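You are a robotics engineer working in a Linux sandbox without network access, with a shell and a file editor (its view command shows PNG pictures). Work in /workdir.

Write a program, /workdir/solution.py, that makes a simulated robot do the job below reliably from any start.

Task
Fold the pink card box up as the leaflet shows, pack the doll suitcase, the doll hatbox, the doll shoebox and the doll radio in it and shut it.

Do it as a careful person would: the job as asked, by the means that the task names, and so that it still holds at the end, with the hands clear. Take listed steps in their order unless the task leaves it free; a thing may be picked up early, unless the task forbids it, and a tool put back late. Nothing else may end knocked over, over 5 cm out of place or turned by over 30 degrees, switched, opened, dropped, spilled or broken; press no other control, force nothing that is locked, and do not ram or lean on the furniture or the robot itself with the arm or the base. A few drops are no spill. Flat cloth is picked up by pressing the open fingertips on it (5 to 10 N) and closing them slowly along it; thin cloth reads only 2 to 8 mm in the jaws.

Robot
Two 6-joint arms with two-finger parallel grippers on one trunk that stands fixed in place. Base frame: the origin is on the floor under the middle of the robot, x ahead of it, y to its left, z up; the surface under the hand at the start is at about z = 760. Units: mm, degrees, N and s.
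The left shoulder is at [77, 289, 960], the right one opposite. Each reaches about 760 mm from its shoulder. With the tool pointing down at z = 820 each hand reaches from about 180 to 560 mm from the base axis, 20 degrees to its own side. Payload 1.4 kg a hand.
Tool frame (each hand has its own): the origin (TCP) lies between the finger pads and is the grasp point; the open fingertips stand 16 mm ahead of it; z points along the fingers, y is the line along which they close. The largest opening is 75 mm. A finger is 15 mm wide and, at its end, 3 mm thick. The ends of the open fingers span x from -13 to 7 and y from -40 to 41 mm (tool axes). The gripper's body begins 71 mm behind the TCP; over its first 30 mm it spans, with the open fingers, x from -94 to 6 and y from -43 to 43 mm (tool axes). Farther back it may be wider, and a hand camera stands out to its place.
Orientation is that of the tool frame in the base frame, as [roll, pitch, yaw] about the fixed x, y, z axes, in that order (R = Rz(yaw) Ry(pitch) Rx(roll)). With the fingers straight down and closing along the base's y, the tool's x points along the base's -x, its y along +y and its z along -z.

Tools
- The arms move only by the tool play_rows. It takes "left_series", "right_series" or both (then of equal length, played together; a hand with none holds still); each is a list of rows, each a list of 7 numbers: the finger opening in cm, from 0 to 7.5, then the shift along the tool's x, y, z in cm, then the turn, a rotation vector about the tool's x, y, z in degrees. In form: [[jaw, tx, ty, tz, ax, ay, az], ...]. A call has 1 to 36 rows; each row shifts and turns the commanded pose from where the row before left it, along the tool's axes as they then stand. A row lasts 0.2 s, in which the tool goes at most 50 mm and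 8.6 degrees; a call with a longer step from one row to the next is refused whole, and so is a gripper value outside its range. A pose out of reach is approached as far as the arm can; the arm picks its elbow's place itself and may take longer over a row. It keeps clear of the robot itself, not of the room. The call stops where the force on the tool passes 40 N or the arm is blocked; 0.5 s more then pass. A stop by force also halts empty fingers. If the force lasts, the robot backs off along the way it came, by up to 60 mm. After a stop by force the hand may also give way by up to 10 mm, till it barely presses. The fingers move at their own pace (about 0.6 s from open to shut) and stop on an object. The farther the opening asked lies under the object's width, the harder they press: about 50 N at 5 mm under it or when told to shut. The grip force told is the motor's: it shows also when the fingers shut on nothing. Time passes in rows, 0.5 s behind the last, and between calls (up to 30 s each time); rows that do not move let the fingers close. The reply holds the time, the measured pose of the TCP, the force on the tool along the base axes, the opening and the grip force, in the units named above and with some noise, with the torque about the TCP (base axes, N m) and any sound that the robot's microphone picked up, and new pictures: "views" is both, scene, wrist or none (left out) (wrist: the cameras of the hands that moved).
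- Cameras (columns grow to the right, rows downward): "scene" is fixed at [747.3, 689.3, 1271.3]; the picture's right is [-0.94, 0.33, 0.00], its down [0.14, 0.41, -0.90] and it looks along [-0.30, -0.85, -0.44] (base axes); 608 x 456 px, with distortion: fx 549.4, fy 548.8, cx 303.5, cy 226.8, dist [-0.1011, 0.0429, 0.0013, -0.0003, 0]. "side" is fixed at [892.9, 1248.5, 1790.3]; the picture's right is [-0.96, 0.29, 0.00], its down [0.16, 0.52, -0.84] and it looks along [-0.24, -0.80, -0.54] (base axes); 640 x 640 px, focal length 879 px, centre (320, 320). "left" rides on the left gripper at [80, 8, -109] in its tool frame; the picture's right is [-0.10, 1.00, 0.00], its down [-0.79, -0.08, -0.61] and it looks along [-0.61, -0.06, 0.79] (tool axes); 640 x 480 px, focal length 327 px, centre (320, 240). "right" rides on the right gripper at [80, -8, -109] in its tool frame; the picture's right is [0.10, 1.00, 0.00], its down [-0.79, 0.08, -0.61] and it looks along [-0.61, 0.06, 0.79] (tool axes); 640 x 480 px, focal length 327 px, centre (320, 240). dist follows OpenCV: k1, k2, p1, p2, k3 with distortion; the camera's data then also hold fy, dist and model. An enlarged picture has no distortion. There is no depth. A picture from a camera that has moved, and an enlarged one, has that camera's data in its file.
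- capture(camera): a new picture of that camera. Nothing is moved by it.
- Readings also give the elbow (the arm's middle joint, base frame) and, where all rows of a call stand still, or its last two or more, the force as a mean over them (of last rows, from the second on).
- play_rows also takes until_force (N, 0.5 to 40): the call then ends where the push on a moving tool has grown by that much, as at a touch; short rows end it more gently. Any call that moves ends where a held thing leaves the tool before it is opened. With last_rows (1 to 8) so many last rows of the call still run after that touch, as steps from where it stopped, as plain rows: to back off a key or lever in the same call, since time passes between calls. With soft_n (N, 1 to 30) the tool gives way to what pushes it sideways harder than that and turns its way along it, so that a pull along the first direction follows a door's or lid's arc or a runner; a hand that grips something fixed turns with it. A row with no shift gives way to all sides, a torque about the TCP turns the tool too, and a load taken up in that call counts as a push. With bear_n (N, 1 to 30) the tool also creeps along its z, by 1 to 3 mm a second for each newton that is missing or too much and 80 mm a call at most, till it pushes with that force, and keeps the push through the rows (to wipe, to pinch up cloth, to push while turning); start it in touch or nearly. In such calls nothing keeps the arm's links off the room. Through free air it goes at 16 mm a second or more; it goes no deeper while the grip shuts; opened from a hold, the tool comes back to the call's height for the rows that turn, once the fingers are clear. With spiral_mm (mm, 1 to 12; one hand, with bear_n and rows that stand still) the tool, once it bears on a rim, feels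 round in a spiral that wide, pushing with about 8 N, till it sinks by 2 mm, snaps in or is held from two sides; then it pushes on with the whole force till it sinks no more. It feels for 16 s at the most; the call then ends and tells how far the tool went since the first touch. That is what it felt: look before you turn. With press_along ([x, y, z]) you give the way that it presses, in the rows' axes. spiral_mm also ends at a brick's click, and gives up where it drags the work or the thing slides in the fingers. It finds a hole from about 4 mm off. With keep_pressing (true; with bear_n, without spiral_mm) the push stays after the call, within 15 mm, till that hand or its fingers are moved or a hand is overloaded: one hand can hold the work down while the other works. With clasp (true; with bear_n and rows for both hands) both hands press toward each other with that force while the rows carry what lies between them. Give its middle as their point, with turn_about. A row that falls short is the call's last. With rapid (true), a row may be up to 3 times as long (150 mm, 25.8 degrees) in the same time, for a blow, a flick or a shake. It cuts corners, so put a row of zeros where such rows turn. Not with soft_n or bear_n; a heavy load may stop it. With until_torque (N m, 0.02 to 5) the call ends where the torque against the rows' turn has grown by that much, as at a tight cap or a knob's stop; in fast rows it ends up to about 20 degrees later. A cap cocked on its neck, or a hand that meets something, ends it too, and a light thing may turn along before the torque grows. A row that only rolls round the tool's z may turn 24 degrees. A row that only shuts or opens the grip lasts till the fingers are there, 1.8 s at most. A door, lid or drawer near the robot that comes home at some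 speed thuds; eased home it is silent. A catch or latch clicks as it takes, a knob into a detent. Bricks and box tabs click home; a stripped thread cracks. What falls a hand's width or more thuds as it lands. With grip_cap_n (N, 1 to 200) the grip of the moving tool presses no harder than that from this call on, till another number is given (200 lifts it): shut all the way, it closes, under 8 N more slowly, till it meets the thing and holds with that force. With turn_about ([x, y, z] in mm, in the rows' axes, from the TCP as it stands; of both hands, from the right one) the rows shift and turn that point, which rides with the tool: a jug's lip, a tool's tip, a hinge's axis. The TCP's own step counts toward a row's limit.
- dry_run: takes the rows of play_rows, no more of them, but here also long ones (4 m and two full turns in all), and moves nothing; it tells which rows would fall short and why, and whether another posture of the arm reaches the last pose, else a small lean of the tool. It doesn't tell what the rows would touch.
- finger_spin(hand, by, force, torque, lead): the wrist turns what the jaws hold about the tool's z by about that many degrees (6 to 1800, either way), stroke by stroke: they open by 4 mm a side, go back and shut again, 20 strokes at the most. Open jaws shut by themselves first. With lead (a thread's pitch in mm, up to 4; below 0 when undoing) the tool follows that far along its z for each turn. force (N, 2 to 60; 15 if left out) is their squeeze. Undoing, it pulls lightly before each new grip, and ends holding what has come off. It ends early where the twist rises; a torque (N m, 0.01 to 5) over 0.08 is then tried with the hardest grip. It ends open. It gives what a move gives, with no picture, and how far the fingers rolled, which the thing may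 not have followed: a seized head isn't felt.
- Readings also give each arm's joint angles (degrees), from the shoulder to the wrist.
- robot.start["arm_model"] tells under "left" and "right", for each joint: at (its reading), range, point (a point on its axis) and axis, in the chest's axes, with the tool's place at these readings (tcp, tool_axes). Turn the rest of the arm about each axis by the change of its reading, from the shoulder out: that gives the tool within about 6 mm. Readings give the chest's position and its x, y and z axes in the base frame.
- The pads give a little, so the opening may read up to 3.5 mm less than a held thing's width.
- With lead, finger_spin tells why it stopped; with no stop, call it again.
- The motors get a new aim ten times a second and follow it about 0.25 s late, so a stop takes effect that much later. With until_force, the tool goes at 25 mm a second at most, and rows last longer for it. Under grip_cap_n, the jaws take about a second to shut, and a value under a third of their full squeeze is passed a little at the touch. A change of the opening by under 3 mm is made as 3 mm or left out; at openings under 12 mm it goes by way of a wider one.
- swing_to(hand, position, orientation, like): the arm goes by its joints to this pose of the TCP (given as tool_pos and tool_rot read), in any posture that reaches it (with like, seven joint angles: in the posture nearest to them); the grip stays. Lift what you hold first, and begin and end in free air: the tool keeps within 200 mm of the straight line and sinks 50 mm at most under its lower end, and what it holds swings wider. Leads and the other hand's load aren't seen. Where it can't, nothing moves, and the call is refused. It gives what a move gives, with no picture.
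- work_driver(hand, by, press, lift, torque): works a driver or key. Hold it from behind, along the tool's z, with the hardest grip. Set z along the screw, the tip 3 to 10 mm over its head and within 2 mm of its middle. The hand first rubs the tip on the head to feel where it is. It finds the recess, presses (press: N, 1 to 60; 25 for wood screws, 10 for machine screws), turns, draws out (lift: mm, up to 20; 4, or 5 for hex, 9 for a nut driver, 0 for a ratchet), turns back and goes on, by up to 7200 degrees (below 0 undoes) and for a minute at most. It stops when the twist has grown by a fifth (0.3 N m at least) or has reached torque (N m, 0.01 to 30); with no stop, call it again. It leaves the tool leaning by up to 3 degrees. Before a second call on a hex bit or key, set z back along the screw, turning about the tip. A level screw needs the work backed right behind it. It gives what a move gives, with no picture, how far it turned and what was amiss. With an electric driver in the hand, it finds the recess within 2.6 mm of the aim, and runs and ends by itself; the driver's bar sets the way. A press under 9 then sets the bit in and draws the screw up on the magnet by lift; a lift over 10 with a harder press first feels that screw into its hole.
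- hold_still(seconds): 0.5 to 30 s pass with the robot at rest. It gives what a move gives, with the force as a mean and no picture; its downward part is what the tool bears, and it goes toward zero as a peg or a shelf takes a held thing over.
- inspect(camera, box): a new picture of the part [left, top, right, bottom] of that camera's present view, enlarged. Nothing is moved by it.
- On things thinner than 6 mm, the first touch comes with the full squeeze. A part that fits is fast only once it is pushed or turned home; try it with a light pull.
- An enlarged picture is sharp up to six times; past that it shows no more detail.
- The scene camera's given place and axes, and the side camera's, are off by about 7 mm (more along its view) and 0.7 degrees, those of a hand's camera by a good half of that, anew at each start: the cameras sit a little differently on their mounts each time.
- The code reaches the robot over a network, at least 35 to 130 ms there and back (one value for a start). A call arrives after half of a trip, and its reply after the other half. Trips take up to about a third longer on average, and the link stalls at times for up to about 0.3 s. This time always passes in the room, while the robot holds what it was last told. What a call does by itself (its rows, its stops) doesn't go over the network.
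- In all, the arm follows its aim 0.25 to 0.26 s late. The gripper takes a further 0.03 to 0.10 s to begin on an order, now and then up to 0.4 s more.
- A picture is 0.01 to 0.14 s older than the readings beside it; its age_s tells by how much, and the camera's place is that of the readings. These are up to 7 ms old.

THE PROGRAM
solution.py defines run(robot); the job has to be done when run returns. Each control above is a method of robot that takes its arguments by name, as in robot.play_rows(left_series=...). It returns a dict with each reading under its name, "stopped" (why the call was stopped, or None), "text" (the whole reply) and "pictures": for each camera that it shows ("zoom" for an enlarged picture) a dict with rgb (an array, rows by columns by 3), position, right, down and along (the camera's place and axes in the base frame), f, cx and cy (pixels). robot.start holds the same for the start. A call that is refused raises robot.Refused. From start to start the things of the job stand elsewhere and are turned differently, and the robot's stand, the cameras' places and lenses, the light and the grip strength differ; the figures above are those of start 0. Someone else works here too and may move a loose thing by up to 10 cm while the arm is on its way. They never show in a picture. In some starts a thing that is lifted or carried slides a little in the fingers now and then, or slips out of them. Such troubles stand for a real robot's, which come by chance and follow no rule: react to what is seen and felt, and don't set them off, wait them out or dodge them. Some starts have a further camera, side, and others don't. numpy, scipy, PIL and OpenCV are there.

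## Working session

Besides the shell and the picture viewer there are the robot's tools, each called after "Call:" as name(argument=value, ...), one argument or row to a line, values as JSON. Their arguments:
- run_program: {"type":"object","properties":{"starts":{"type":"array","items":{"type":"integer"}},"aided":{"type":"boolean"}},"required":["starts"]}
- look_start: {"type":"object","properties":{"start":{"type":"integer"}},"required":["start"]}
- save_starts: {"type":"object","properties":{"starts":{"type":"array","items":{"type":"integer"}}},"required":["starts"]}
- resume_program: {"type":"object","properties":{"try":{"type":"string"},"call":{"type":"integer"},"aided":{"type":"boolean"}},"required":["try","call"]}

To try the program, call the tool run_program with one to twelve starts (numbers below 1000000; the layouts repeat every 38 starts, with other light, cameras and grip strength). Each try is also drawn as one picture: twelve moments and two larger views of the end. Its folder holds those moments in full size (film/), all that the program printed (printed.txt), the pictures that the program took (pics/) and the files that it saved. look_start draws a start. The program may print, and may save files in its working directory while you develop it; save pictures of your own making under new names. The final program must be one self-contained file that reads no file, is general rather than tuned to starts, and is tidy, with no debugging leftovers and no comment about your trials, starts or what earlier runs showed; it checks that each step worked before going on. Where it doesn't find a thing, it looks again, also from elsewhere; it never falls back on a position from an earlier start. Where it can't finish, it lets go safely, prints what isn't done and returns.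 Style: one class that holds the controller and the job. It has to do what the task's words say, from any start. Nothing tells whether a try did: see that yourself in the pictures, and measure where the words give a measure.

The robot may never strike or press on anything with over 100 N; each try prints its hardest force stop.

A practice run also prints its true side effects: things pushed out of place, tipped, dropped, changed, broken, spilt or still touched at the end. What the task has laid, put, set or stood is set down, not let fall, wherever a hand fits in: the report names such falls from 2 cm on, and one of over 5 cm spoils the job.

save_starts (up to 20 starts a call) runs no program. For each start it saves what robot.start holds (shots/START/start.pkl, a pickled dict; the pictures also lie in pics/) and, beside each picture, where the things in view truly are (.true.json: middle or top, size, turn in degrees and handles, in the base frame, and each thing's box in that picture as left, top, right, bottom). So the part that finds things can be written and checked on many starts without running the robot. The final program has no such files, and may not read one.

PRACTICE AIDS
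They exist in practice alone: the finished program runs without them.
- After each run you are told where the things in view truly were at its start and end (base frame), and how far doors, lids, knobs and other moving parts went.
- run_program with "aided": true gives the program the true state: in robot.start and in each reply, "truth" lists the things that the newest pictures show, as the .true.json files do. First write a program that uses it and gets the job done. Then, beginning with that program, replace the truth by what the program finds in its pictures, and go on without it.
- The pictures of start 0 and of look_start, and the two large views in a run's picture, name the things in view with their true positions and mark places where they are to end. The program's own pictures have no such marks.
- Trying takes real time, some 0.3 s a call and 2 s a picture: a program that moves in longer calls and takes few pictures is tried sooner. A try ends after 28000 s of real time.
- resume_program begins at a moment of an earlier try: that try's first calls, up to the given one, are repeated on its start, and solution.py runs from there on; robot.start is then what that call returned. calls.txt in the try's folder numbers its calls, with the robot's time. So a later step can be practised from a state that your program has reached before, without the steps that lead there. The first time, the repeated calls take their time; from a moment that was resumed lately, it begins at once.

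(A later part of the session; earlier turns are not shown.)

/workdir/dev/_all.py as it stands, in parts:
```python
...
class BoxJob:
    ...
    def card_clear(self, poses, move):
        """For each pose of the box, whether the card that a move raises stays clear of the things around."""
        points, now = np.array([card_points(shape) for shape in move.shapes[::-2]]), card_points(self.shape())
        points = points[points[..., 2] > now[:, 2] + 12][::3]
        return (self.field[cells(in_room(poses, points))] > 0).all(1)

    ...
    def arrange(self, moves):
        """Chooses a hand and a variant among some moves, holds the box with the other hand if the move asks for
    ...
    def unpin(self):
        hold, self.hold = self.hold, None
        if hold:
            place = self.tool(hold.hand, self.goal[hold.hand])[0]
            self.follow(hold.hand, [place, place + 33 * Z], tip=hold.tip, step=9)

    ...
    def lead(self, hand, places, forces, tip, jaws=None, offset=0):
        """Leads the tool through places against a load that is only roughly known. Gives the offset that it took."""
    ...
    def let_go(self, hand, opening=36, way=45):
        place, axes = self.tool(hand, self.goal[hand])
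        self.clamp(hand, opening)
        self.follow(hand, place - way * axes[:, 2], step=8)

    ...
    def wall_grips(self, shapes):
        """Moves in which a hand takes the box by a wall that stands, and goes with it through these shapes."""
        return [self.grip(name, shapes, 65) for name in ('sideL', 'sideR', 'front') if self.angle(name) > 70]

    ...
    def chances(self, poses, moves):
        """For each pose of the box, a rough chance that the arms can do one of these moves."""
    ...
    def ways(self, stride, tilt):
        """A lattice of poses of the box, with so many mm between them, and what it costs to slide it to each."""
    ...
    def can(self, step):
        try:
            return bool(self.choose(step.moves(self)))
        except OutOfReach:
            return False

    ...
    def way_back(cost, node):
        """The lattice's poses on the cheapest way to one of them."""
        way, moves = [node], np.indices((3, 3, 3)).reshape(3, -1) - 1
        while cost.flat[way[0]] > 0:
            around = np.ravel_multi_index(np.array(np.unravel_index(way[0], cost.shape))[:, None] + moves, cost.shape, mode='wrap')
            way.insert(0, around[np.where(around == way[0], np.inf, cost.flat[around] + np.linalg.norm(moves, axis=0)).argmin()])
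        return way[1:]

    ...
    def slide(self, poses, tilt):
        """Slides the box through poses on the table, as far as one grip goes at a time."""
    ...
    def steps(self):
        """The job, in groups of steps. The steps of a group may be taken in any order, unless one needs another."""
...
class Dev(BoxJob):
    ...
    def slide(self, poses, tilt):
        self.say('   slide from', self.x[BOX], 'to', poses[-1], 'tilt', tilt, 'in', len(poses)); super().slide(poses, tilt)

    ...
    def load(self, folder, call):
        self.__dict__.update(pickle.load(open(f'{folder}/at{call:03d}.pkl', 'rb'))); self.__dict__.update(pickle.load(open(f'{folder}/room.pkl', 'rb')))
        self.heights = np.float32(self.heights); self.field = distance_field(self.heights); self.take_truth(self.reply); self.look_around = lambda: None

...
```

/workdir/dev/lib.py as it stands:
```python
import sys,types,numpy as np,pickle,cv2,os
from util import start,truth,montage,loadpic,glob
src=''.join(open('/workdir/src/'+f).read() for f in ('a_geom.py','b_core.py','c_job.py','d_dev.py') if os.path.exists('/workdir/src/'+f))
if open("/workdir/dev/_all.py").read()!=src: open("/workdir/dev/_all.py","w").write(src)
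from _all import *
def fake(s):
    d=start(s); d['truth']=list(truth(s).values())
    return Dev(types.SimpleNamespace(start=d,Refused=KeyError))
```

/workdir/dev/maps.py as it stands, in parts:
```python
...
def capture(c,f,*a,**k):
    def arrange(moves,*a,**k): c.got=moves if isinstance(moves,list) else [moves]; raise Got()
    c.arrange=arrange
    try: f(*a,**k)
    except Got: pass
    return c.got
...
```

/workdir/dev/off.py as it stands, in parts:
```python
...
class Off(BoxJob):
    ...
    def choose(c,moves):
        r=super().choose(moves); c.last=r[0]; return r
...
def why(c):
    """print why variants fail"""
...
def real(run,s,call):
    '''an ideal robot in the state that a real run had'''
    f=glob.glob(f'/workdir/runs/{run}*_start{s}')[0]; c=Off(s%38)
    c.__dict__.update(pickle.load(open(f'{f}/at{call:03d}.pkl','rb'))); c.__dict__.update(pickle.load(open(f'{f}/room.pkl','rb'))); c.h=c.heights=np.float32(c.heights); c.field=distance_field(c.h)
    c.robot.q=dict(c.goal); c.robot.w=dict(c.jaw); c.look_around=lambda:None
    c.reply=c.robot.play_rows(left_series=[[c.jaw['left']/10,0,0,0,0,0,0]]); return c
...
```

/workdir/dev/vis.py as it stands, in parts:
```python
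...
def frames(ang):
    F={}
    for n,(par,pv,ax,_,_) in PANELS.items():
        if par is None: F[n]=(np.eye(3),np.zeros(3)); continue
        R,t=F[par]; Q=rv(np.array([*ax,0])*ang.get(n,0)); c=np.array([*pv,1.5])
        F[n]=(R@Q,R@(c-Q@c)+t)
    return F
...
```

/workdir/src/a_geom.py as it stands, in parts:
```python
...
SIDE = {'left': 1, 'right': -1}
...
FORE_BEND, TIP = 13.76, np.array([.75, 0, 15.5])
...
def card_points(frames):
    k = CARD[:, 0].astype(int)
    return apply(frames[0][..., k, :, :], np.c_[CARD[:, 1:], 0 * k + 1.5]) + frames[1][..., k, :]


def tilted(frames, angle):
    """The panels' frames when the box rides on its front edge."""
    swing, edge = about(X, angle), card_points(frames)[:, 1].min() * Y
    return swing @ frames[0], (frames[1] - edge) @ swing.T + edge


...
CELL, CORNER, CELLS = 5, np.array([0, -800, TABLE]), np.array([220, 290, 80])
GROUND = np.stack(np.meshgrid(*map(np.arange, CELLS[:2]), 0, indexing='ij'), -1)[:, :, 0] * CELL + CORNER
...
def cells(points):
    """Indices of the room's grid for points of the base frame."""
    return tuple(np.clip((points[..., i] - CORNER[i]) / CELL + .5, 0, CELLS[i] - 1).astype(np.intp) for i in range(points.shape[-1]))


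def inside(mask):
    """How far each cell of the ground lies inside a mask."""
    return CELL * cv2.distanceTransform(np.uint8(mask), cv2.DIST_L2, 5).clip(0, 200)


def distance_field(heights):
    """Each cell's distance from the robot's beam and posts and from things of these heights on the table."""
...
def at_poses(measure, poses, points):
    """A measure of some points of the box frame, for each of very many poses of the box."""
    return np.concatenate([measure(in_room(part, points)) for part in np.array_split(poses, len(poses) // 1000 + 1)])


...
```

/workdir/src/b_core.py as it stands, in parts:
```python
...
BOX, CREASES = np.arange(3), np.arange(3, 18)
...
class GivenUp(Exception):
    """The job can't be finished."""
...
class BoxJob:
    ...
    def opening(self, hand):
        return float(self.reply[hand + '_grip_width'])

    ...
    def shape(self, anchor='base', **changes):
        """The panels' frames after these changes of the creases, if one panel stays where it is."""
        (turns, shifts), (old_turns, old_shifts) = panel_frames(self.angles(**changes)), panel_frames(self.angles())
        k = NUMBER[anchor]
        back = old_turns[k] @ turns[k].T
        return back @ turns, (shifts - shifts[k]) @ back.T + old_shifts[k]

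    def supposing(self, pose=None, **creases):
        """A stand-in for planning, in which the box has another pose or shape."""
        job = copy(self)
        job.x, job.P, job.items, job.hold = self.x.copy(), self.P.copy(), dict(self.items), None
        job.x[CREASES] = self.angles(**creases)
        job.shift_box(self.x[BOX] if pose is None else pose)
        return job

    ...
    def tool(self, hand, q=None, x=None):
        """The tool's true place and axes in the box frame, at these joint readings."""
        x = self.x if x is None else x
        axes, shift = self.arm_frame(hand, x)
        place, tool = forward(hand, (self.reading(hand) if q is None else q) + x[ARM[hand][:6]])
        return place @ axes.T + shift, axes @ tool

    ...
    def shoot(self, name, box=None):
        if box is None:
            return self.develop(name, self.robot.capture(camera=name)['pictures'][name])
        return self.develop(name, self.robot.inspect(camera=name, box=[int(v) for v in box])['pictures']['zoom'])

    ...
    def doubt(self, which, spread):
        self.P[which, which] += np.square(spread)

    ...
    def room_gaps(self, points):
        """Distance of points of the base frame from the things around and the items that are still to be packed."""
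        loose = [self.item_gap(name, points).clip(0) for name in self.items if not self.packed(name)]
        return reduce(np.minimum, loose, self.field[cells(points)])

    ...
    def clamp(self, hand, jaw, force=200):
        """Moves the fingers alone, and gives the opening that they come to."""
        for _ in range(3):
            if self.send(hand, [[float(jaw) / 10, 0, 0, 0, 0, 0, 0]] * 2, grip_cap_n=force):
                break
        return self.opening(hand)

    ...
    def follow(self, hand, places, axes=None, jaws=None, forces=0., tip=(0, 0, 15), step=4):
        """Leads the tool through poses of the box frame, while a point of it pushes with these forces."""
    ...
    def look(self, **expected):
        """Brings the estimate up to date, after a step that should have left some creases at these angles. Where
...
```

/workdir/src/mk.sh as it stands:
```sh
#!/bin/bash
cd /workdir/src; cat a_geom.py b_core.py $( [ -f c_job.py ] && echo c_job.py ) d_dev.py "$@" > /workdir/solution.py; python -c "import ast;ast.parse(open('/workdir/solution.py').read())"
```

```bash
cd /workdir/dev; grep -n "^CELL\|^BEAM\|^GROUND\|^CORNER\|^AFAR\|^BULK\|^LOOSE\|^GIVE\|^TORQUE" ../src/a_geom.py; grep -n "def distance_field" -A12 ../src/a_geom.py; grep -n "def inside" -A5 ../src/a_geom.py; grep -n "^STROKES" -A6 ../src/a_geom.py; grep -n "^PANELS" -A22 ../src/a_geom.py; sed -n 450,470p ../src/b_core.py; cat > t86.py <<'E'
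from off import *
c=real('083',125,248)
h=c.heights; d=inside(h>0)
i,j=cells(np.array([474.,-173]))
for a in range(i+12,i-13,-1): print(f'{GROUND[a,j,0]:4.0f}',''.join(('.' if h[a,b]==0 else str(min(9,int(d[a,b]/CELL))) if h[a,b]<=12 else '#') for b in range(j+14,j-15,-1)))
E
python t86.py
```

```text
82:GIVE = 195  # how far the tool may be sent beyond what it touches before the arm counts as blocked
191:BULK = np.array([[-44, 0, -90, 55], [90, 0, -117, 37], [-44, 0, -170, 50], [-40, 0, -35, 20]])
193:LOOSE = np.r_[np.clip(.06 * (15.5 - hand_balls(0)[:, 2]), 0, 8), [8] * 13]
235:TORQUE = 190.0  # N mm that it takes to fold a long crease
368:CELL, CORNER, CELLS = 5, np.array([0, -800, TABLE]), np.array([220, 290, 80])
369:GROUND = np.stack(np.meshgrid(*map(np.arange, CELLS[:2]), 0, indexing='ij'), -1)[:, :, 0] * CELL + CORNER
371:BEAM = np.array([[-120, -435, 792], [178, 435, 862]])
373:AFAR = np.min([np.linalg.norm(GROUND - arm_foot(hand), axis=-1) for hand in SIDE], 0)  # from the nearer arm's foot
386:def distance_field(heights):
387-    """Each cell's distance from the robot's beam and posts and from things of these heights on the table."""
388-    z = CELL * np.arange(CELLS[2], dtype=np.float32)
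389-    beside = np.linalg.norm(GROUND[..., :2] - np.clip(GROUND[..., :2], *BEAM[:, :2]), axis=-1).astype(np.float32)
390-    squares = beside[..., None] ** 2 + np.float32(z - np.clip(z, *BEAM[:, 2] - TABLE)) ** 2
391-    for x, y, radius, top in POSTS:
392-        beside = np.float32(np.linalg.norm(GROUND[..., :2] - [x, y], axis=-1, keepdims=True) - radius)
393-        squares = np.minimum(squares, beside.clip(0) ** 2 + (z + TABLE - top).clip(0) ** 2)
394-    for lower, upper in zip(LEVELS[:-1], LEVELS[1:]):
395-        squares = np.minimum(squares, inside(heights <= lower)[..., None] ** 2 + np.maximum(z - upper, 0) ** 2)
396-    return np.sqrt(squares)
397-
398-
381:def inside(mask):
382-    """How far each cell of the ground lies inside a mask."""
383-    return CELL * cv2.distanceTransform(np.uint8(mask), cv2.DIST_L2, 5).clip(0, 200)
384-
385-
386-def distance_field(heights):
240:STROKES = {'sideL': (48.1, (-40, 40), MIDDLE), 'sideR': (48.1, (-40, 40), MIDDLE), 'flap': (40.3, (-40, 40), ((-45, 135), (45, 190))),
241-           'wingL': (40, (182, 220), ((-25, 150), (70, 225))), 'wingR': (40, (182, 220), ((-70, 150), (25, 225)))}
242-# Where a wall that stands is gripped: between two points of the flat blank, and the way in from its edge.
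243-GRIPS = {'sideL': ([(-130, -35, 1.5), (-130, 48, 1.5)], X), 'sideR': ([(130, -35, 1.5), (130, 48, 1.5)], -X),
244-         'wingL': ([(-117, 168, 1.5), (-117, 205, 1.5)], X), 'wingR': ([(117, 168, 1.5), (117, 205, 1.5)], -X),
245-         'front': ([(-70, -113, 4), (70, -113, 4)], Y)}
246-# Where a panel is held down, and by which walls the rest of the blank is then tipped up.
231:PANELS = box_panels()
232-NAMES = list(PANELS)
233-NUMBER = {name: k for k, name in enumerate(NAMES)}
234-SWINGS = np.array([(-45, 175) if 'ear' in name else (0, 96 if name in ('front', 'back', 'lid') else 120) for name in NAMES])
235-TORQUE = 190.0  # N mm that it takes to fold a long crease
236-SEATED = dict(front=90, top=81, inner=99, earL=90, earR=90, sideL=91, sideR=91)  # the creases that the tabs lock
237-AJAR = 63  # the lid's angle while its flap is bent in
238-MIDDLE, RIM = ((-60, -55), (60, 55)), ((-40, -67), (40, -66.5))
239-# A panel's width, the stretch of its edge where it is pushed, and where the box is then held down.
240-STROKES = {'sideL': (48.1, (-40, 40), MIDDLE), 'sideR': (48.1, (-40, 40), MIDDLE), 'flap': (40.3, (-40, 40), ((-45, 135), (45, 190))),
241-           'wingL': (40, (182, 220), ((-25, 150), (70, 225))), 'wingR': (40, (182, 220), ((-70, 150), (25, 225)))}
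242-# Where a wall that stands is gripped: between two points of the flat blank, and the way in from its edge.
243-GRIPS = {'sideL': ([(-130, -35, 1.5), (-130, 48, 1.5)], X), 'sideR': ([(130, -35, 1.5), (130, 48, 1.5)], -X),
244-         'wingL': ([(-117, 168, 1.5), (-117, 205, 1.5)], X), 'wingR': ([(117, 168, 1.5), (117, 205, 1.5)], -X),
245-         'front': ([(-70, -113, 4), (70, -113, 4)], Y)}
246-# Where a panel is held down, and by which walls the rest of the blank is then tipped up.
247-TIPPING = {'front': (((-22, -92), (22, -83)), ('sideL', 'sideR')),
248-           'sideL': (((-116, -30), (-107, 30)), ('sideR',)), 'sideR': (((107, -30), (116, 30)), ('sideL',)),
249-           'wingL': (((-109, 182), (-102, 212)), ('sideR', 'wingR')), 'wingR': (((102, 182), (109, 212)), ('sideL', 'wingL')),
250-           'flap': (((-25, 263), (25, 270)), ('sideL', 'sideR', 'wingL', 'wingR'))}
251-
252-
253-def carriers(name):
    def gaps(self, hand, q, opening, frames=None, skip=(), other=None):
        """The arm's least distance from the table, the card, the things around and the other arm."""
        centres, radii = self.arm_balls(hand, q, opening)
        fingers, radii = radii == 0, radii + LOOSE
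        gaps = self.card_gaps(centres, radii, frames or panel_frames(self.angles()), skip)
        axes, origin = self.box_frame()
        world = centres @ axes.T + origin
        around = self.field[cells(world)] - radii
        gaps['room'] = around[..., ~fingers if 'low things' in skip else slice(None)].min(-1)
        low = world[..., 2] - radii < TABLE + 60
        for name in self.items.keys() - set(skip):
            gaps[name] = np.full(low.shape, 35.)
            gaps[name][low] = self.item_gap(name, world[low]) - np.broadcast_to(radii, low.shape)[low]
            gaps[name] = gaps[name].min(-1)
        if 'arm' not in skip:
            other = (self.reading(OTHER[hand]), self.jaw[OTHER[hand]]) if other is None else other
            gaps['arm'] = self.apart(hand, q, opening, *other)
        return gaps

    def apart(self, hand, q, opening, other_q, other_opening):
        """The least distance between the arms."""
 535 #######......................
 530 ######.......................
 525 #####........................
 520 ####.........................
 515 ............111..............
 510 .........111121111...........
 505 .........12222222111.........
 500 ........112333332221.........
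 495 ........1223444433211........
 490 ........1223455443221........
 485 ........11234455443211.......
 480 .........1223456543221.......
 475 .........1123456544321.......
 470 ..........123456543221.......
 465 .........1123455443211.......
 460 .........122345543221........
 455 .........112345543211........
 450 ..........1234544321.........
 445 ..........1234443221.........
 440 ..........1223443211.........
 435 ..........112333221..........
 430 ...........12222211..........
 425 ...........1111111...........
 420 ..............1..............
 415 .............................
```

```bash
cd /workdir/dev; cat > t87.py <<'E'
from off import *
c=real('083',125,248); c.hold=None
h=c.heights.copy(); depth=inside(h>0)
c.field=distance_field(h*((h>12)|(depth>30)))
G=c.steps(); st={s.name:s for s in G[0]}
poses=np.stack(np.meshgrid(np.arange(280,362,5.),np.arange(-260,-90,8.),np.arange(140,235,4.),indexing='ij'),-1).reshape(-1,3)
pts=card_points(c.shape()); low=pts[pts[:,2]<12]
D=at_poses(lambda p:depth[cells(p[...,:2])].max(1),poses,low)
R=at_poses(lambda p:c.room_gaps(p).min(1),poses,pts)
ok=np.nonzero((D<=25)&(R>0))[0]; print(len(ok))
j=c.supposing(sideR=10)
ch=j.chances(poses[ok],st['sideR'].moves(j)); ch0=c.chances(poses[ok],st['sideR ajar'].moves(c))
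for lim in (0,5,10,15,20,25):
    m=(D[ok]<=lim)&(D[ok]>lim-5); o=np.argsort(-ch*m)[:6]
    print('depth',lim,m.sum(),[(poses[ok[k]].astype(int).tolist(),round(ch[k],2),round(R[ok[k]]),j.supposing(poses[ok[k]]).can(st['sideR'])) for k in o if m[k] and ch[k]>0])
    o=np.argsort(-ch0*m)[:3]
    print('     ajar',[(poses[ok[k]].astype(int).tolist(),round(ch0[k],2),c.supposing(poses[ok[k]]).can(st['sideR ajar'])) for k in o if m[k] and ch0[k]>0])
E
time python t87.py 2>&1 | sed 's/np.float64//g'
```

```text
1276
depth 0 183 []
     ajar [([315, -180, 200], (0.29), False)]
depth 5 132 []
     ajar [([320, -180, 200], (0.48), False), ([315, -180, 204], (0.32), False), ([315, -172, 204], (0.32), False)]
depth 10 166 [([325, -180, 200], (0.57), 5, False)]
     ajar [([320, -172, 204], (0.52), False), ([320, -180, 204], (0.52), False), ([325, -180, 200], (0.52), False)]
depth 15 231 [([330, -180, 200], (0.61), 5, True), ([325, -172, 200], (0.57), 11, False), ([330, -180, 196], (0.4), 7, False), ([325, -180, 196], (0.34), 10, False), ([325, -188, 196], (0.34), 5, False)]
     ajar [([325, -172, 204], (0.55), False), ([325, -180, 204], (0.55), False), ([320, -164, 204], (0.53), False)]
depth 20 223 [([330, -172, 204], (0.65), 5, True), ([335, -180, 196], (0.61), 5, True), ([330, -172, 200], (0.61), 10, True), ([325, -164, 200], (0.57), 14, False), ([325, -172, 196], (0.34), 14, False)]
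     ajar [([325, -164, 204], (0.56), False), ([330, -172, 204], (0.55), False), ([325, -172, 208], (0.55), False)]
depth 25 341 [([360, -212, 152], (0.73), 5, True), ([345, -140, 216], (0.72), 7, True), ([335, -140, 212], (0.69), 7, True), ([330, -140, 208], (0.69), 7, True), ([345, -148, 220], (0.69), 7, True), ([340, -172, 200], (0.67), 5, True)]
     ajar [([345, -148, 220], (0.59), True), ([345, -140, 216], (0.59), True), ([340, -172, 200], (0.58), True)]
real	0m19.468s
user	0m25.943s
sys	0m0.305s
```

```bash
cd /workdir/dev; cat > t88.py <<'E'
from off import *
c=real('083',125,248); c.hold=None
h=c.heights.copy(); depth=inside(h>0)
c.field=distance_field(h*((h>12)|(depth>20)))
st={s.name:s for s in c.steps()[0]}
for p in ([330,-176,200],[330,-172,204]):
    c.x[BOX]=p; why(c); ms=st['sideR ajar'].moves(c)
    print(p,[c.card_clear(c.x[None,BOX],m) for m in ms])
    try: print(c.choose(ms)[0])
    except OutOfReach: print('out')
E
time python t88.py 2>&1 | sed 's/np.float64//g' | cut -c1-200; sed -n 470,579p ../src/b_core.py
```

```text
[330, -176, 200] [array([ True]), array([ True])]
  opt left 24 reach 275 / 2500 best [3.8]
  opt right 24 reach 2314 / 2500 best [5.4]
  opt left 0 reach 201 / 1500 best []
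     key 0 {'room': (-4.2, 0.0)}
     key 1 {'room': (-20.7, 0.0)}
     key 2 {'room': (-20.7, 0.0)}
     key 3 {'room': (-17.0, 0.0)}
     key 4 {'room': (-6.0, 0.0)}
     key 5 {'room': (-4.2, 0.0)}
  opt right 10 reach 1386 / 1500 best [-12.4]
     key 0 {'room': (-2.2, 0.0)}
     key 1 {'room': (-2.2, 0.0)}
     key 2 {'room': (7.8, 0.05)}
     key 3 {'room': (7.8, 0.07)}
     key 4 {'room': (12.8, 0.18)}
     key 5 {'room': (17.8, 0.28)}
  opt left 1 reach 571 / 2500 best [2.]
     key 0 {'room': (28.1, 0.32)}
     key 1 {'room': (21.9, 0.17)}
     key 2 {'room': (21.9, 0.17)}
     key 3 {'room': (21.9, 0.17)}
     key 4 {'room': (21.9, 0.17)}
     key 5 {'room': (21.9, 0.17)}
     key 6 {'room': (21.9, 0.17)}
  opt right 4 reach 1399 / 2500 best [2.3]
     key 0 {'room': (49.5, 0.43)}
     key 1 {'base': (14.0, 0.27), 'sideL': (68.3, 0.43), 'room': (45.8, 0.4)}
     key 2 {'base': (15.4, 0.4), 'room': (45.8, 0.4)}
     key 3 {'room': (45.8, 0.4)}
     key 4 {'room': (45.8, 0.4)}
     key 5 {'room': (45.8, 0.4)}
     key 6 {'room': (45.8, 0.4)}
  opt left 60 reach 515 / 2500 best [2.6]
left
[330, -172, 204] [array([ True]), array([False])]
  opt left 24 reach 351 / 2500 best [3.9]
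  opt right 24 reach 2323 / 2500 best [5.3]
  opt left 0 reach 578 / 2500 best []
     key 0 {'room': (34.6, 0.35)}
     key 1 {'base': (15.8, 0.43), 'room': (25.7, 0.17)}
     key 2 {'room': (25.7, 0.17)}
     key 3 {'room': (25.7, 0.17)}
     key 4 {'room': (25.7, 0.17)}
     key 5 {'room': (25.7, 0.17)}
     key 6 {'room': (25.7, 0.17)}
  opt right 11 reach 1459 / 2500 best [3.5]
     key 1 {'base': (12.2, 0.32), 'sideL': (65.7, 0.45)}
     key 2 {'base': (14.0, 0.48)}
out
        """The least distance between the arms."""
        (mine, radii), (theirs, _) = self.arm_balls(hand, q, opening), self.arm_balls(OTHER[hand], other_q, other_opening)
        big = (radii > 0) | (np.arange(len(radii)) % 9 == 0)
        mine, theirs, radii = np.float32(mine[..., big, :]), np.float32(theirs[..., big, :]), np.float32(radii + LOOSE)[big]
        squares = (mine ** 2).sum(-1)[..., None] + (theirs ** 2).sum(-1)[..., None, :] - 2 * mine @ np.swapaxes(theirs, -1, -2)
        return (np.sqrt(np.maximum(squares, 0)) - radii[:, None] - radii).min((-1, -2))

    def beam_gap(self, hand, q):
        """The arm's least distance from the robot's beam."""
        centres, radii = self.arm_balls(hand, q, 0)
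        centres = in_room(self.x[None, BOX], centres)[0]
        return (np.linalg.norm(centres - np.clip(centres, *BEAM), axis=-1) - radii).min(-1)

    def clearance(self, hand, q, opening, **options):
        return np.min(list(self.gaps(hand, q, opening, **options).values()), 0)

    def raised(self, hand, q, opening, other):
        """Joint readings straight above these, as far up as it takes to get well clear."""
        place, axes = self.tool(hand, q)
        above, room = self.joints(hand, place + np.outer(range(0, 71, 10), Z), axes[None].repeat(8, 0))
        above[0], room[0] = q, 9
        clear = self.clearance(hand, above, opening, other=other)
        return above[(np.cumprod((room > 4) & (clear > min(clear[0] - 2, 8))) * (99 + np.minimum(clear, 30) - .2 * np.arange(8))).argmax()]

    def way_between(self, hand, start, end, opening, margin, other, tries):
        """Joint readings of a free way from start to end, through as few stops as can be found."""
        def free(a, b):
            q = np.linspace(a, b, int(abs(b - a).max() / 2.5) + 2)
            ease = np.minimum(abs(q - start).max(1) / 2 + ends[0], abs(q - end).max(1) / 2 + ends[1])
            return (self.clearance(hand, q, opening, other=other) >= np.minimum(margin, ease)).all()

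        ends = self.clearance(hand, np.array([start, end]), opening, other=other) - 1
        if free(start, end):
            return [end]
        trees = [[[start]], [[end]]]
        for count in range(tries):
            tree, facing = trees[count % 2], trees[1 - count % 2]
            branch = tree[self.random.integers(len(tree))]
            stop = branch[-1] + self.random.random() * .5 * (facing[0][0] - branch[-1]) + \
                self.random.random() * (self.random.normal(size=6) * [10, 8, 12, 20, 20, 30] - [0, 15, 0, 0, 0, 0])
            stop = np.clip(stop, LIMITS[:, 0] + 6, LIMITS[:, 1] - 6)
            if inverse(hand, *forward(hand, stop))[1] < 3 or abs(inverse(hand, *forward(hand, stop))[0] - stop).max() > .1 \
                    or not free(branch[-1], stop):
                continue
            tree.append(branch + [stop])
            for rest in sorted(facing, key=lambda b: len(b) * 30 + abs(b[-1] - stop).max())[:3]:
                if free(stop, rest[-1]):
                    way = tree[-1] + rest[::-1]
                    return (way[::-1] if count % 2 else way)[1:]
        return None

    # ------------------------------------------------------------ moving

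    def rows(self, hand, goals, jaws, extra):
        """Rows that lead the joints through these readings, with an allowance for their friction, and each row's goal."""
        rows, numbers, last, (old_place, old_axes) = [], [], self.goal[hand], self.aim[hand]
        for i, (goal, jaw) in enumerate(zip(goals, jaws)):
            order = goal + self.drag[hand] * np.clip((goal - last) / .06, -1, 1) + extra[i]
            place, axes = forward(hand, np.clip(order, *(LIMITS + [1, -1]).T))
            swing = turn_of(old_axes.T @ axes)
            count = int(max(np.linalg.norm(place - old_place) / 48, np.linalg.norm(swing) / 8.4)) + 1
            for j in range(count):
                shift = (old_axes @ turn(swing * j / count)).T @ (place - old_place) / count
                rows.append([float(v) for v in (np.clip(jaw, 0, 75) / 10, *shift / 10, *swing / count)])
            numbers += [i] * count
            last, old_place, old_axes = goal, place, axes
        return rows, numbers

    def play(self, hand, goals, jaws, extra=0., resumes=3):
        """Moves a hand as far as its rows are in reach. It goes on if card merely slips out between open fingers."""
        jaws, extra = np.broadcast_to(jaws, len(goals)), np.broadcast_to(extra, (len(goals), 6))
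        rows, numbers = self.rows(hand, goals, jaws, extra)
        for first in range(0, len(rows), 36):
            part = rows[first:first + 36]
            short = re.search(r'fall short: rows? (\d+).*', self.robot.dry_run(**{hand + '_series': part})['text'])
            part = part[:int(short[1]) - 1] if short else part
            if part and not self.send(hand, part):
                slip = re.search(r'row (\d+).*left the tool', self.reply['stopped'])
                done = slip and numbers[first + min(int(slip[1]), len(part)) - 1]
                if not (slip and resumes and jaws[done] > 3):
                    raise Stopped(f"the {hand} arm was stopped: {self.reply['stopped']}")
                if self.hold and self.hold.hand != hand:
                    self.pin(self.hold, self.hold.press)
                return self.play(hand, goals[done:], jaws[done:], extra[done:], resumes - 1)
            if short:
                self.stay(hand)
                raise Stopped(f'the {hand} arm would {short[0]}')
        self.goal[hand] = goals[-1]

    def send(self, hand, rows, **options):
        """Plays rows and tells whether they ran to their end."""
        self.reply = self.robot.play_rows(**{hand + '_series': rows}, **options)
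        self.clicks += self.reply['text'].count('click')
        for row in np.array(rows):
            place, axes = self.aim[hand]
            self.aim[hand], self.jaw[hand] = (place + 10 * axes @ row[1:4], axes @ turn(row[4:])), 10 * row[0]
        return self.heed_stop()

    def heed_stop(self):
        """After a stop, both hands rest where they have got to. Tells whether the last move ran to its end."""
        for hand in SIDE if self.reply['stopped'] else ():
            self.stay(hand)
            self.aim[hand] = forward(hand, self.reading(hand))
        return not self.reply['stopped']

    def stay(self, hand):
        """Takes the pose that a hand has got to as its goal, with no push, and gives its place."""
        self.goal[hand], self.force[hand] = self.reading(hand), 0 * Z
        return self.tool(hand)[0]

real	0m2.957s
user	0m3.441s
sys	0m0.190s
```

```bash
cd /workdir/src; cat > e30.py <<'E'

def run(robot):
    c = Dev(robot); c.record = False; c.load('/workdir/runs/083_start71', 702)
    c.unpin(); c.unsure = []; c.failed = {h: [] for h in SIDE}
    def up(frames, z): return frames[0], frames[1] + z * Z
    for n, (z, wall) in enumerate([(0, 0), (0, 0), (0, 0), (5, 0), (-4, 0), (0, 1), (0, 2)]):
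        fr = c.shape()
        hand, move = c.arrange(c.wall_grips([up(tilted(fr, 7), z), up(tilted(fr, 7), z + 3), fr])[wall:wall + 1])
        c.follow(hand, move.places[1], move.axes[1], step=7)
        lag = c.lead(hand, move.places[1:2], [0 * Z], TIP)
        c.clamp(hand, 0)
        cv2.imwrite(f'w{n}_1.png', c.shoot(hand)['rgb'][..., ::-1])
        print(z, wall, hand, move.places[1], 'lag', lag, c.reply[hand + '_finger_force'], c.opening(hand))
        for k in range(2, len(move.places)):
            c.follow(hand, move.places[k] + lag, move.axes[k], step=8)
            if k == 2: cv2.imwrite(f'w{n}_2.png', c.shoot(hand)['rgb'][..., ::-1])
            c.robot.capture(camera='scene')
            t = c.fresh; p, R = c.tool(hand)
            print('  ', [int(t[n]['centre'][2] - 760) if n in t else None for n in ('', 'front wall', 'left side', 'right side', 'back wall', 'left lid wing')], 'err', (p - move.places[k]).round(1), c.reply[hand + '_contact_force'][2])
        c.let_go(hand); c.doubt(BOX, [8, 8, 3]); c.look()
E
./mk.sh e30.py
```

```text
(no output)
```

Call:
resume_program(
  try="083_start71",
  call=702,
  aided=true,
)

```text
start 71: the program ran to its end; ended at 1139 s after 219 calls; force stops 0; side effects: none; picture: runs/086_start71/film.png
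truly, at the start (base frame, mm): pink card box middle [340.0, -101.0, 761.0], turned -162.0 degrees; doll suitcase middle [494.0, 196.0, 773.0], turned -100.0 degrees; pink card box inside top [341.0, -102.0, 763.0], turned -162.0 degrees; doll hatbox middle [475.0, 107.0, 773.0], turned -104.0 degrees; doll shoebox middle [577.0, 175.0, 773.0], turned -111.0 degrees; doll radio middle [554.0, 86.0, 772.0], turned -98.0 degrees; pink card box right side middle [226.0, -138.0, 761.0], turned to 0.0 degrees (shut 90.0, open 0.0); pink card box back wall middle [370.0, -192.0, 761.0], turned to -0.0 degrees (shut 90.0, open 0.0); pink card box front wall middle [311.0, -10.0, 761.0], turned to -0.0 degrees (shut 90.0, open 0.0); pink card box right back ear middle [255.0, -228.0, 761.0], turned to 0.0 degrees (shut 90.0, open 0.0); pink card box wall top middle [303.0, 16.0, 761.0], turned to -0.0 degrees (shut 90.0, open 0.0); pink card box right front ear middle [196.0, -45.0, 761.0], turned to -0.0 degrees (shut 90.0, open 0.0); pink card box left side middle [455.0, -64.0, 761.0], turned to 0.0 degrees (shut 90.0, open 0.0); pink card box inner wall middle [294.0, 42.0, 761.0], turned to 0.0 degrees (shut 90.0, open 0.0); pink card box left back ear middle [484.0, -155.0, 761.0], turned to 0.0 degrees (shut 90.0, open 0.0); pink card box lid middle [397.0, -278.0, 761.0], turned to 0.0 degrees (shut 90.0, open 0.0)
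truly, at the end (base frame, mm): pink card box middle [340.0, -85.0, 761.0], turned -164.0 degrees; doll suitcase middle [494.0, 196.0, 773.0], turned -100.0 degrees; pink card box inside top [340.0, -87.0, 763.0], turned -164.0 degrees; doll hatbox middle [475.0, 107.0, 773.0], turned -104.0 degrees; doll shoebox middle [577.0, 175.0, 773.0], turned -111.0 degrees; doll radio middle [554.0, 86.0, 772.0], turned -98.0 degrees; pink card box wall top middle [320.0, -20.0, 810.0], turned to 79.5 degrees (shut 90.0, open 0.0); pink card box inner wall middle [321.0, -23.0, 787.0], turned to 99.5 degrees (shut 90.0, open 0.0); pink card box front wall middle [319.0, -16.0, 786.0], turned to 89.5 degrees (shut 90.0, open 0.0); pink card box right side middle [247.0, -112.0, 786.0], turned to 91.1 degrees (shut 90.0, open 0.0); pink card box left side middle [432.0, -58.0, 786.0], turned to 91.2 degrees (shut 90.0, open 0.0); pink card box right back ear middle [292.0, -169.0, 785.0], turned to 92.7 degrees (shut 90.0, open 0.0); pink card box left back ear middle [425.0, -130.0, 785.0], turned to 92.6 degrees (shut 90.0, open 0.0); pink card box back wall middle [367.0, -177.0, 762.0], turned to 0.4 degrees (shut 90.0, open 0.0); twist tie middle [545.0, -103.0, 764.0], turned -135.0 degrees; pink card box lid middle [392.0, -264.0, 762.0], turned to -0.3 degrees (shut 90.0, open 0.0)
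truly, parts that move: pink card box right side turns from 90 (shut) to 0 (open) degrees: 0 at the start, 0 to 91.1 on the way, 91.1 at the end; pink card box back wall turns from 90 (shut) to 0 (open) degrees: -0 at the start, -0 to 0.6 on the way, 0.4 at the end; pink card box front wall turns from 90 (shut) to 0 (open) degrees: -0 at the start, -0 to 89.8 on the way, 89.5 at the end; pink card box right back ear turns from 90 (shut) to 0 (open) degrees: 0 at the start, 0 to 92.9 on the way, 92.7 at the end; pink card box wall top turns from 90 (shut) to 0 (open) degrees: -0 at the start, -0 to 80.1 on the way, 79.5 at the end; pink card box right front ear turns from 90 (shut) to 0 (open) degrees: -0 at the start, -0 to 89.6 on the way, 89.6 at the end; pink card box left side turns from 90 (shut) to 0 (open) degrees: 0 at the start, 0 to 91.2 on the way, 91.2 at the end; pink card box inner wall turns from 90 (shut) to 0 (open) degrees: 0 at the start, 0 to 100.6 on the way, 99.5 at the end
0 0 right [-95.9   6.1  35. ] lag [-0.4  1.2 -0.1] 49.9 2.3
   [10, 26, 34, 33, 20, 49] err [-1.3 -2.  -0.3] 1.3
   [12, 27, 35, 36, 22, 51] err [-0.5 -1.1 -1.7] -1.5
   [2, 27, 26, 26, 2, 20] err [-1.2 -2.   0.5] -0.3
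0 0 right [-95.9   6.8  35. ] lag [-0.4  1.4 -0.6] 50.0 2.3
   [10, 26, 35, None, 22, 51] err [-0.9 -0.6  1.1] -0.4
   [13, 28, 37, None, 24, 53] err [-0.7 -0.9  0.8] -1.4
   [2, 26, 26, None, 2, 20] err [-0.5 -1.2  1.1] 2.0
0 0 left [-95.9   4.9  35. ] lag [1.3 0.2 2. ] 49.8 2.3
   [9, 26, 33, None, 19, 47] err [-1.1 -2.3 -3.6] -0.7
   [11, 28, 35, None, 21, 47] err [ 1.1 -4.2 -5.3] -1.2
   [5, 30, 29, None, 4, 21] err [-0.7 -2.5  0.4] -0.3
5 0 left [-95.9   3.4  35. ] lag [ 1.1 -1.  -0.6] 50.3 2.3
   [10, 26, 33, 35, 21, 48] err [-0.5 -2.7 -4.9] -1.0
   [10, 27, 33, 35, 20, 48] err [-0.1 -3.3 -7.7] -2.0
   [2, 26, 26, 26, 2, 20] err [-1.3 -2.6 -0.6] 1.8
-4 0 right [-95.9   7.3  35. ] lag [ 0.4  0.8 -0. ] 50.6 2.3
   [10, 26, 33, 34, 20, 48] err [-0.7 -1.   2.5] 0.8
   [10, 26, 33, 34, 20, 48] err [-0.8 -0.7 -0.5] -1.0
   [2, 26, 26, 26, 2, 20] err [-0.  -0.6 -0.9] 0.3
0 1 right [95.9  7.  35. ] lag [-1.5 -0.4  0.9] 49.5 2.3
   [10, 26, 34, 35, 21, None] err [ 0.5 -1.4 -0.7] -0.2
   [14, 30, 38, 38, 25, None] err [-0.4 -1.3 -0.3] -2.0
   [2, 26, 26, 26, 2, None] err [-1.  -0.7 -1.2] -0.2
0 2 left [ 10.4 -69.   43. ] lag [0.6 1.9 0.9] 49.7 8.7
   [10, 25, 34, 34, 21, None] err [-0.7 -0.4 -0.9] 0.4
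   [9, 26, 33, 33, 20, None] err [-1.1 -1.6 -3.3] -1.7
   [2, 27, 27, 26, 2, None] err [-0.2 -1.4 -0.3] 2.2
```

```bash
cd /workdir/src; grep chose ../runs/086_start71/log.txt ../runs/085_start71/log.txt | cut -c30-150; sed -n 714,724p ../runs/084_start71/calls.txt; cat > e30.py <<'E'

class Exp(Dev):
    def follow(self, hand, places, axes=None, jaws=None, forces=0., tip=(0, 0, 15), step=4):
        if inspect.stack()[1].function == 'slide' and np.ndim(places) == 2:
            cv2.imwrite(f'w_a.png', self.shoot(hand)['rgb'][..., ::-1])
            print('before', self.tool(hand)[0], self.tool(hand)[1].round(2).tolist(), self.reply[hand + '_finger_force'], self.opening(hand))
            for k in range(3):
                BoxJob.follow(self, hand, places[k], axes[k], step=step)
                cv2.imwrite(f'w_{k}.png', self.shoot(hand)['rgb'][..., ::-1])
                self.robot.capture(camera='scene')
                t = self.fresh; p, R = self.tool(hand)
                print(k, [int(t[n]['centre'][2] - 760) if n in t else None for n in ('', 'front wall', 'left side', 'right side', 'back wall', 'left lid wing')], p, [[round(v, 2) for v in r] for r in R.tolist()], self.reply[hand + '_finger_force'], self.opening(hand))
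            raise GivenUp('ok')
        else: super().follow(hand, places, axes, jaws, forces, tip, step)


def run(robot):
    c = Exp(robot); c.record = False; c.load('/workdir/runs/083_start71', 702)
    c.unpin(); c.unsure = []; c.failed = {h: [] for h in SIDE}
    poses, cost = c.ways(18., 7)
    d = poses - [469.2, -273.7, 398.5]; d[:, 2] = (d[:, 2] + 180) % 360 - 180
    with suppress(GivenUp): c.slide(poses[c.way_back(cost, np.argmin((d ** 2).sum(1)))][:16], 7)
E
./mk.sh e30.py
```

```text
  chose right q [ 35.8  48.   79.4  52.7  89.1 -70.8] lean 1 at [-95.9   6.1  35. ] hold None 0s
  chose right q [25.  43.9 86.9 49.5 89.6 98.6] lean 1 at [-95.9   6.8  35. ] hold None 0s
  chose left q [ 44.4  63.8  48.1  54.2  81.4 -25.6] lean 15 at [-95.9   4.9  35. ] hold None 0s
  chose left q [ 39.4  43.5  95.2   3.5  66.7 -24.1] lean 43 at [-95.9   3.4  35. ] hold None 0s
  chose right q [ 23.7  43.4  89.   43.1  55.1 -80.7] lean 34 at [-95.9   7.3  35. ] hold None 0s
  chose right q [ 48.2  17.2 130.3  33.1  85.8 -57.4] lean 3 at [95.9  7.  35. ] hold None 0s
  chose left q [46.1 42.5 86.8 50.6 87.8 64.7] lean 0 at [ 10.4 -69.   43. ] hold None 0s
  chose right q [ 35.8  48.   79.4  52.7  89.1 -70.8] lean 1 at [-95.9   6.1  35. ] hold None 0s
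714 985.5 s play_rows
715 985.6 s dry_run
716 986.4 s play_rows
717 987.7 s play_rows
718 987.8 s dry_run
719 988.8 s play_rows
720 988.8 s capture
721 988.9 s capture
722 989.0 s dry_run
723 989.9 s play_rows
724 990.0 s capture
```

Call:
resume_program(
  try="083_start71",
  call=702,
  aided=true,
)

```text
start 71: the program ran to its end; ended at 992 s after 28 calls; force stops 0; side effects: gift left side is still touched; picture: runs/087_start71/film.png
truly, at the start (base frame, mm): pink card box middle [340.0, -101.0, 761.0], turned -162.0 degrees; doll suitcase middle [494.0, 196.0, 773.0], turned -100.0 degrees; pink card box inside top [341.0, -102.0, 763.0], turned -162.0 degrees; doll hatbox middle [475.0, 107.0, 773.0], turned -104.0 degrees; doll shoebox middle [577.0, 175.0, 773.0], turned -111.0 degrees; doll radio middle [554.0, 86.0, 772.0], turned -98.0 degrees; pink card box right side middle [226.0, -138.0, 761.0], turned to 0.0 degrees (shut 90.0, open 0.0); pink card box back wall middle [370.0, -192.0, 761.0], turned to -0.0 degrees (shut 90.0, open 0.0); pink card box front wall middle [311.0, -10.0, 761.0], turned to -0.0 degrees (shut 90.0, open 0.0); pink card box right back ear middle [255.0, -228.0, 761.0], turned to 0.0 degrees (shut 90.0, open 0.0); pink card box wall top middle [303.0, 16.0, 761.0], turned to -0.0 degrees (shut 90.0, open 0.0); pink card box right front ear middle [196.0, -45.0, 761.0], turned to -0.0 degrees (shut 90.0, open 0.0); pink card box left side middle [455.0, -64.0, 761.0], turned to 0.0 degrees (shut 90.0, open 0.0); pink card box inner wall middle [294.0, 42.0, 761.0], turned to 0.0 degrees (shut 90.0, open 0.0); pink card box left back ear middle [484.0, -155.0, 761.0], turned to 0.0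 degrees (shut 90.0, open 0.0); pink card box lid middle [397.0, -278.0, 761.0], turned to 0.0 degrees (shut 90.0, open 0.0)
truly, at the end (base frame, mm): pink card box middle [342.0, -111.0, 770.0], turned -143.0 degrees; doll suitcase middle [494.0, 196.0, 773.0], turned -100.0 degrees; pink card box inside top [343.0, -112.0, 771.0], turned -143.0 degrees; doll hatbox middle [475.0, 107.0, 773.0], turned -104.0 degrees; doll shoebox middle [577.0, 175.0, 773.0], turned -111.0 degrees; doll radio middle [554.0, 86.0, 772.0], turned -98.0 degrees; pink card box left side middle [417.0, -51.0, 794.0], turned to 91.2 degrees (shut 90.0, open 0.0); pink card box left back ear middle [436.0, -120.0, 800.0], turned to 92.7 degrees (shut 90.0, open 0.0); pink card box inner wall middle [302.0, -57.0, 788.0], turned to 99.0 degrees (shut 90.0, open 0.0); pink card box wall top middle [298.0, -52.0, 810.0], turned to 80.0 degrees (shut 90.0, open 0.0); pink card box front wall middle [297.0, -52.0, 786.0], turned to 89.5 degrees (shut 90.0, open 0.0); pink card box back wall middle [399.0, -187.0, 780.0], turned to 0.1 degrees (shut 90.0, open 0.0); twist tie middle [545.0, -103.0, 764.0], turned -135.0 degrees; pink card box right back ear middle [326.0, -204.0, 800.0], turned to 92.9 degrees (shut 90.0, open 0.0); pink card box left lid wing middle [526.0, -205.0, 809.0], turned to 95.7 degrees (shut 90.0, open 0.0); pink card box right side middle [264.0, -167.0, 794.0], turned to 91.1 degrees (shut 90.0, open 0.0)
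truly, parts that move: pink card box right side turns from 90 (shut) to 0 (open) degrees: 0 at the start, 0 to 91.1 on the way, 91.1 at the end; pink card box back wall turns from 90 (shut) to 0 (open) degrees: -0 at the start, -0 to 0.1 on the way, 0.1 at the end; pink card box front wall turns from 90 (shut) to 0 (open) degrees: -0 at the start, -0 to 89.5 on the way, 89.5 at the end; pink card box right back ear turns from 90 (shut) to 0 (open) degrees: 0 at the start, 0 to 92.9 on the way, 92.9 at the end; pink card box wall top turns from 90 (shut) to 0 (open) degrees: -0 at the start, -0 to 80 on the way, 80 at the end; pink card box right front ear turns from 90 (shut) to 0 (open) degrees: -0 at the start, -0 to -0 on the way, -0 at the end; pink card box left side turns from 90 (shut) to 0 (open) degrees: 0 at the start, 0 to 91.2 on the way, 91.2 at the end; pink card box inner wall turns from 90 (shut) to 0 (open) degrees: 0 at the start, 0 to 99 on the way, 99 at the end
before [-95.1   8.5  35.5] [[0.0, -1.0, -0.02], [-1.0, -0.0, -0.09], [0.09, 0.02, -1.0]] 50.1 2.3
0 [9, 26, 33, 33, 20, 48] [-98.2   1.   44.5] [[0.0, -1.0, -0.02], [-1.0, -0.0, 0.02], [-0.02, 0.02, -1.0]] 50.4 2.3
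1 [10, 26, 34, 34, 20, 49] [-93.4 -10.9  44.1] [[0.17, -0.98, -0.02], [-0.98, -0.17, 0.02], [-0.02, 0.02, -1.0]] 49.9 2.3
2 [10, 26, 34, 34, 20, 49] [-88.5 -15.9  44.1] [[0.34, -0.94, -0.02], [-0.94, -0.34, 0.01], [-0.02, 0.02, -1.0]] 49.9 2.3
```

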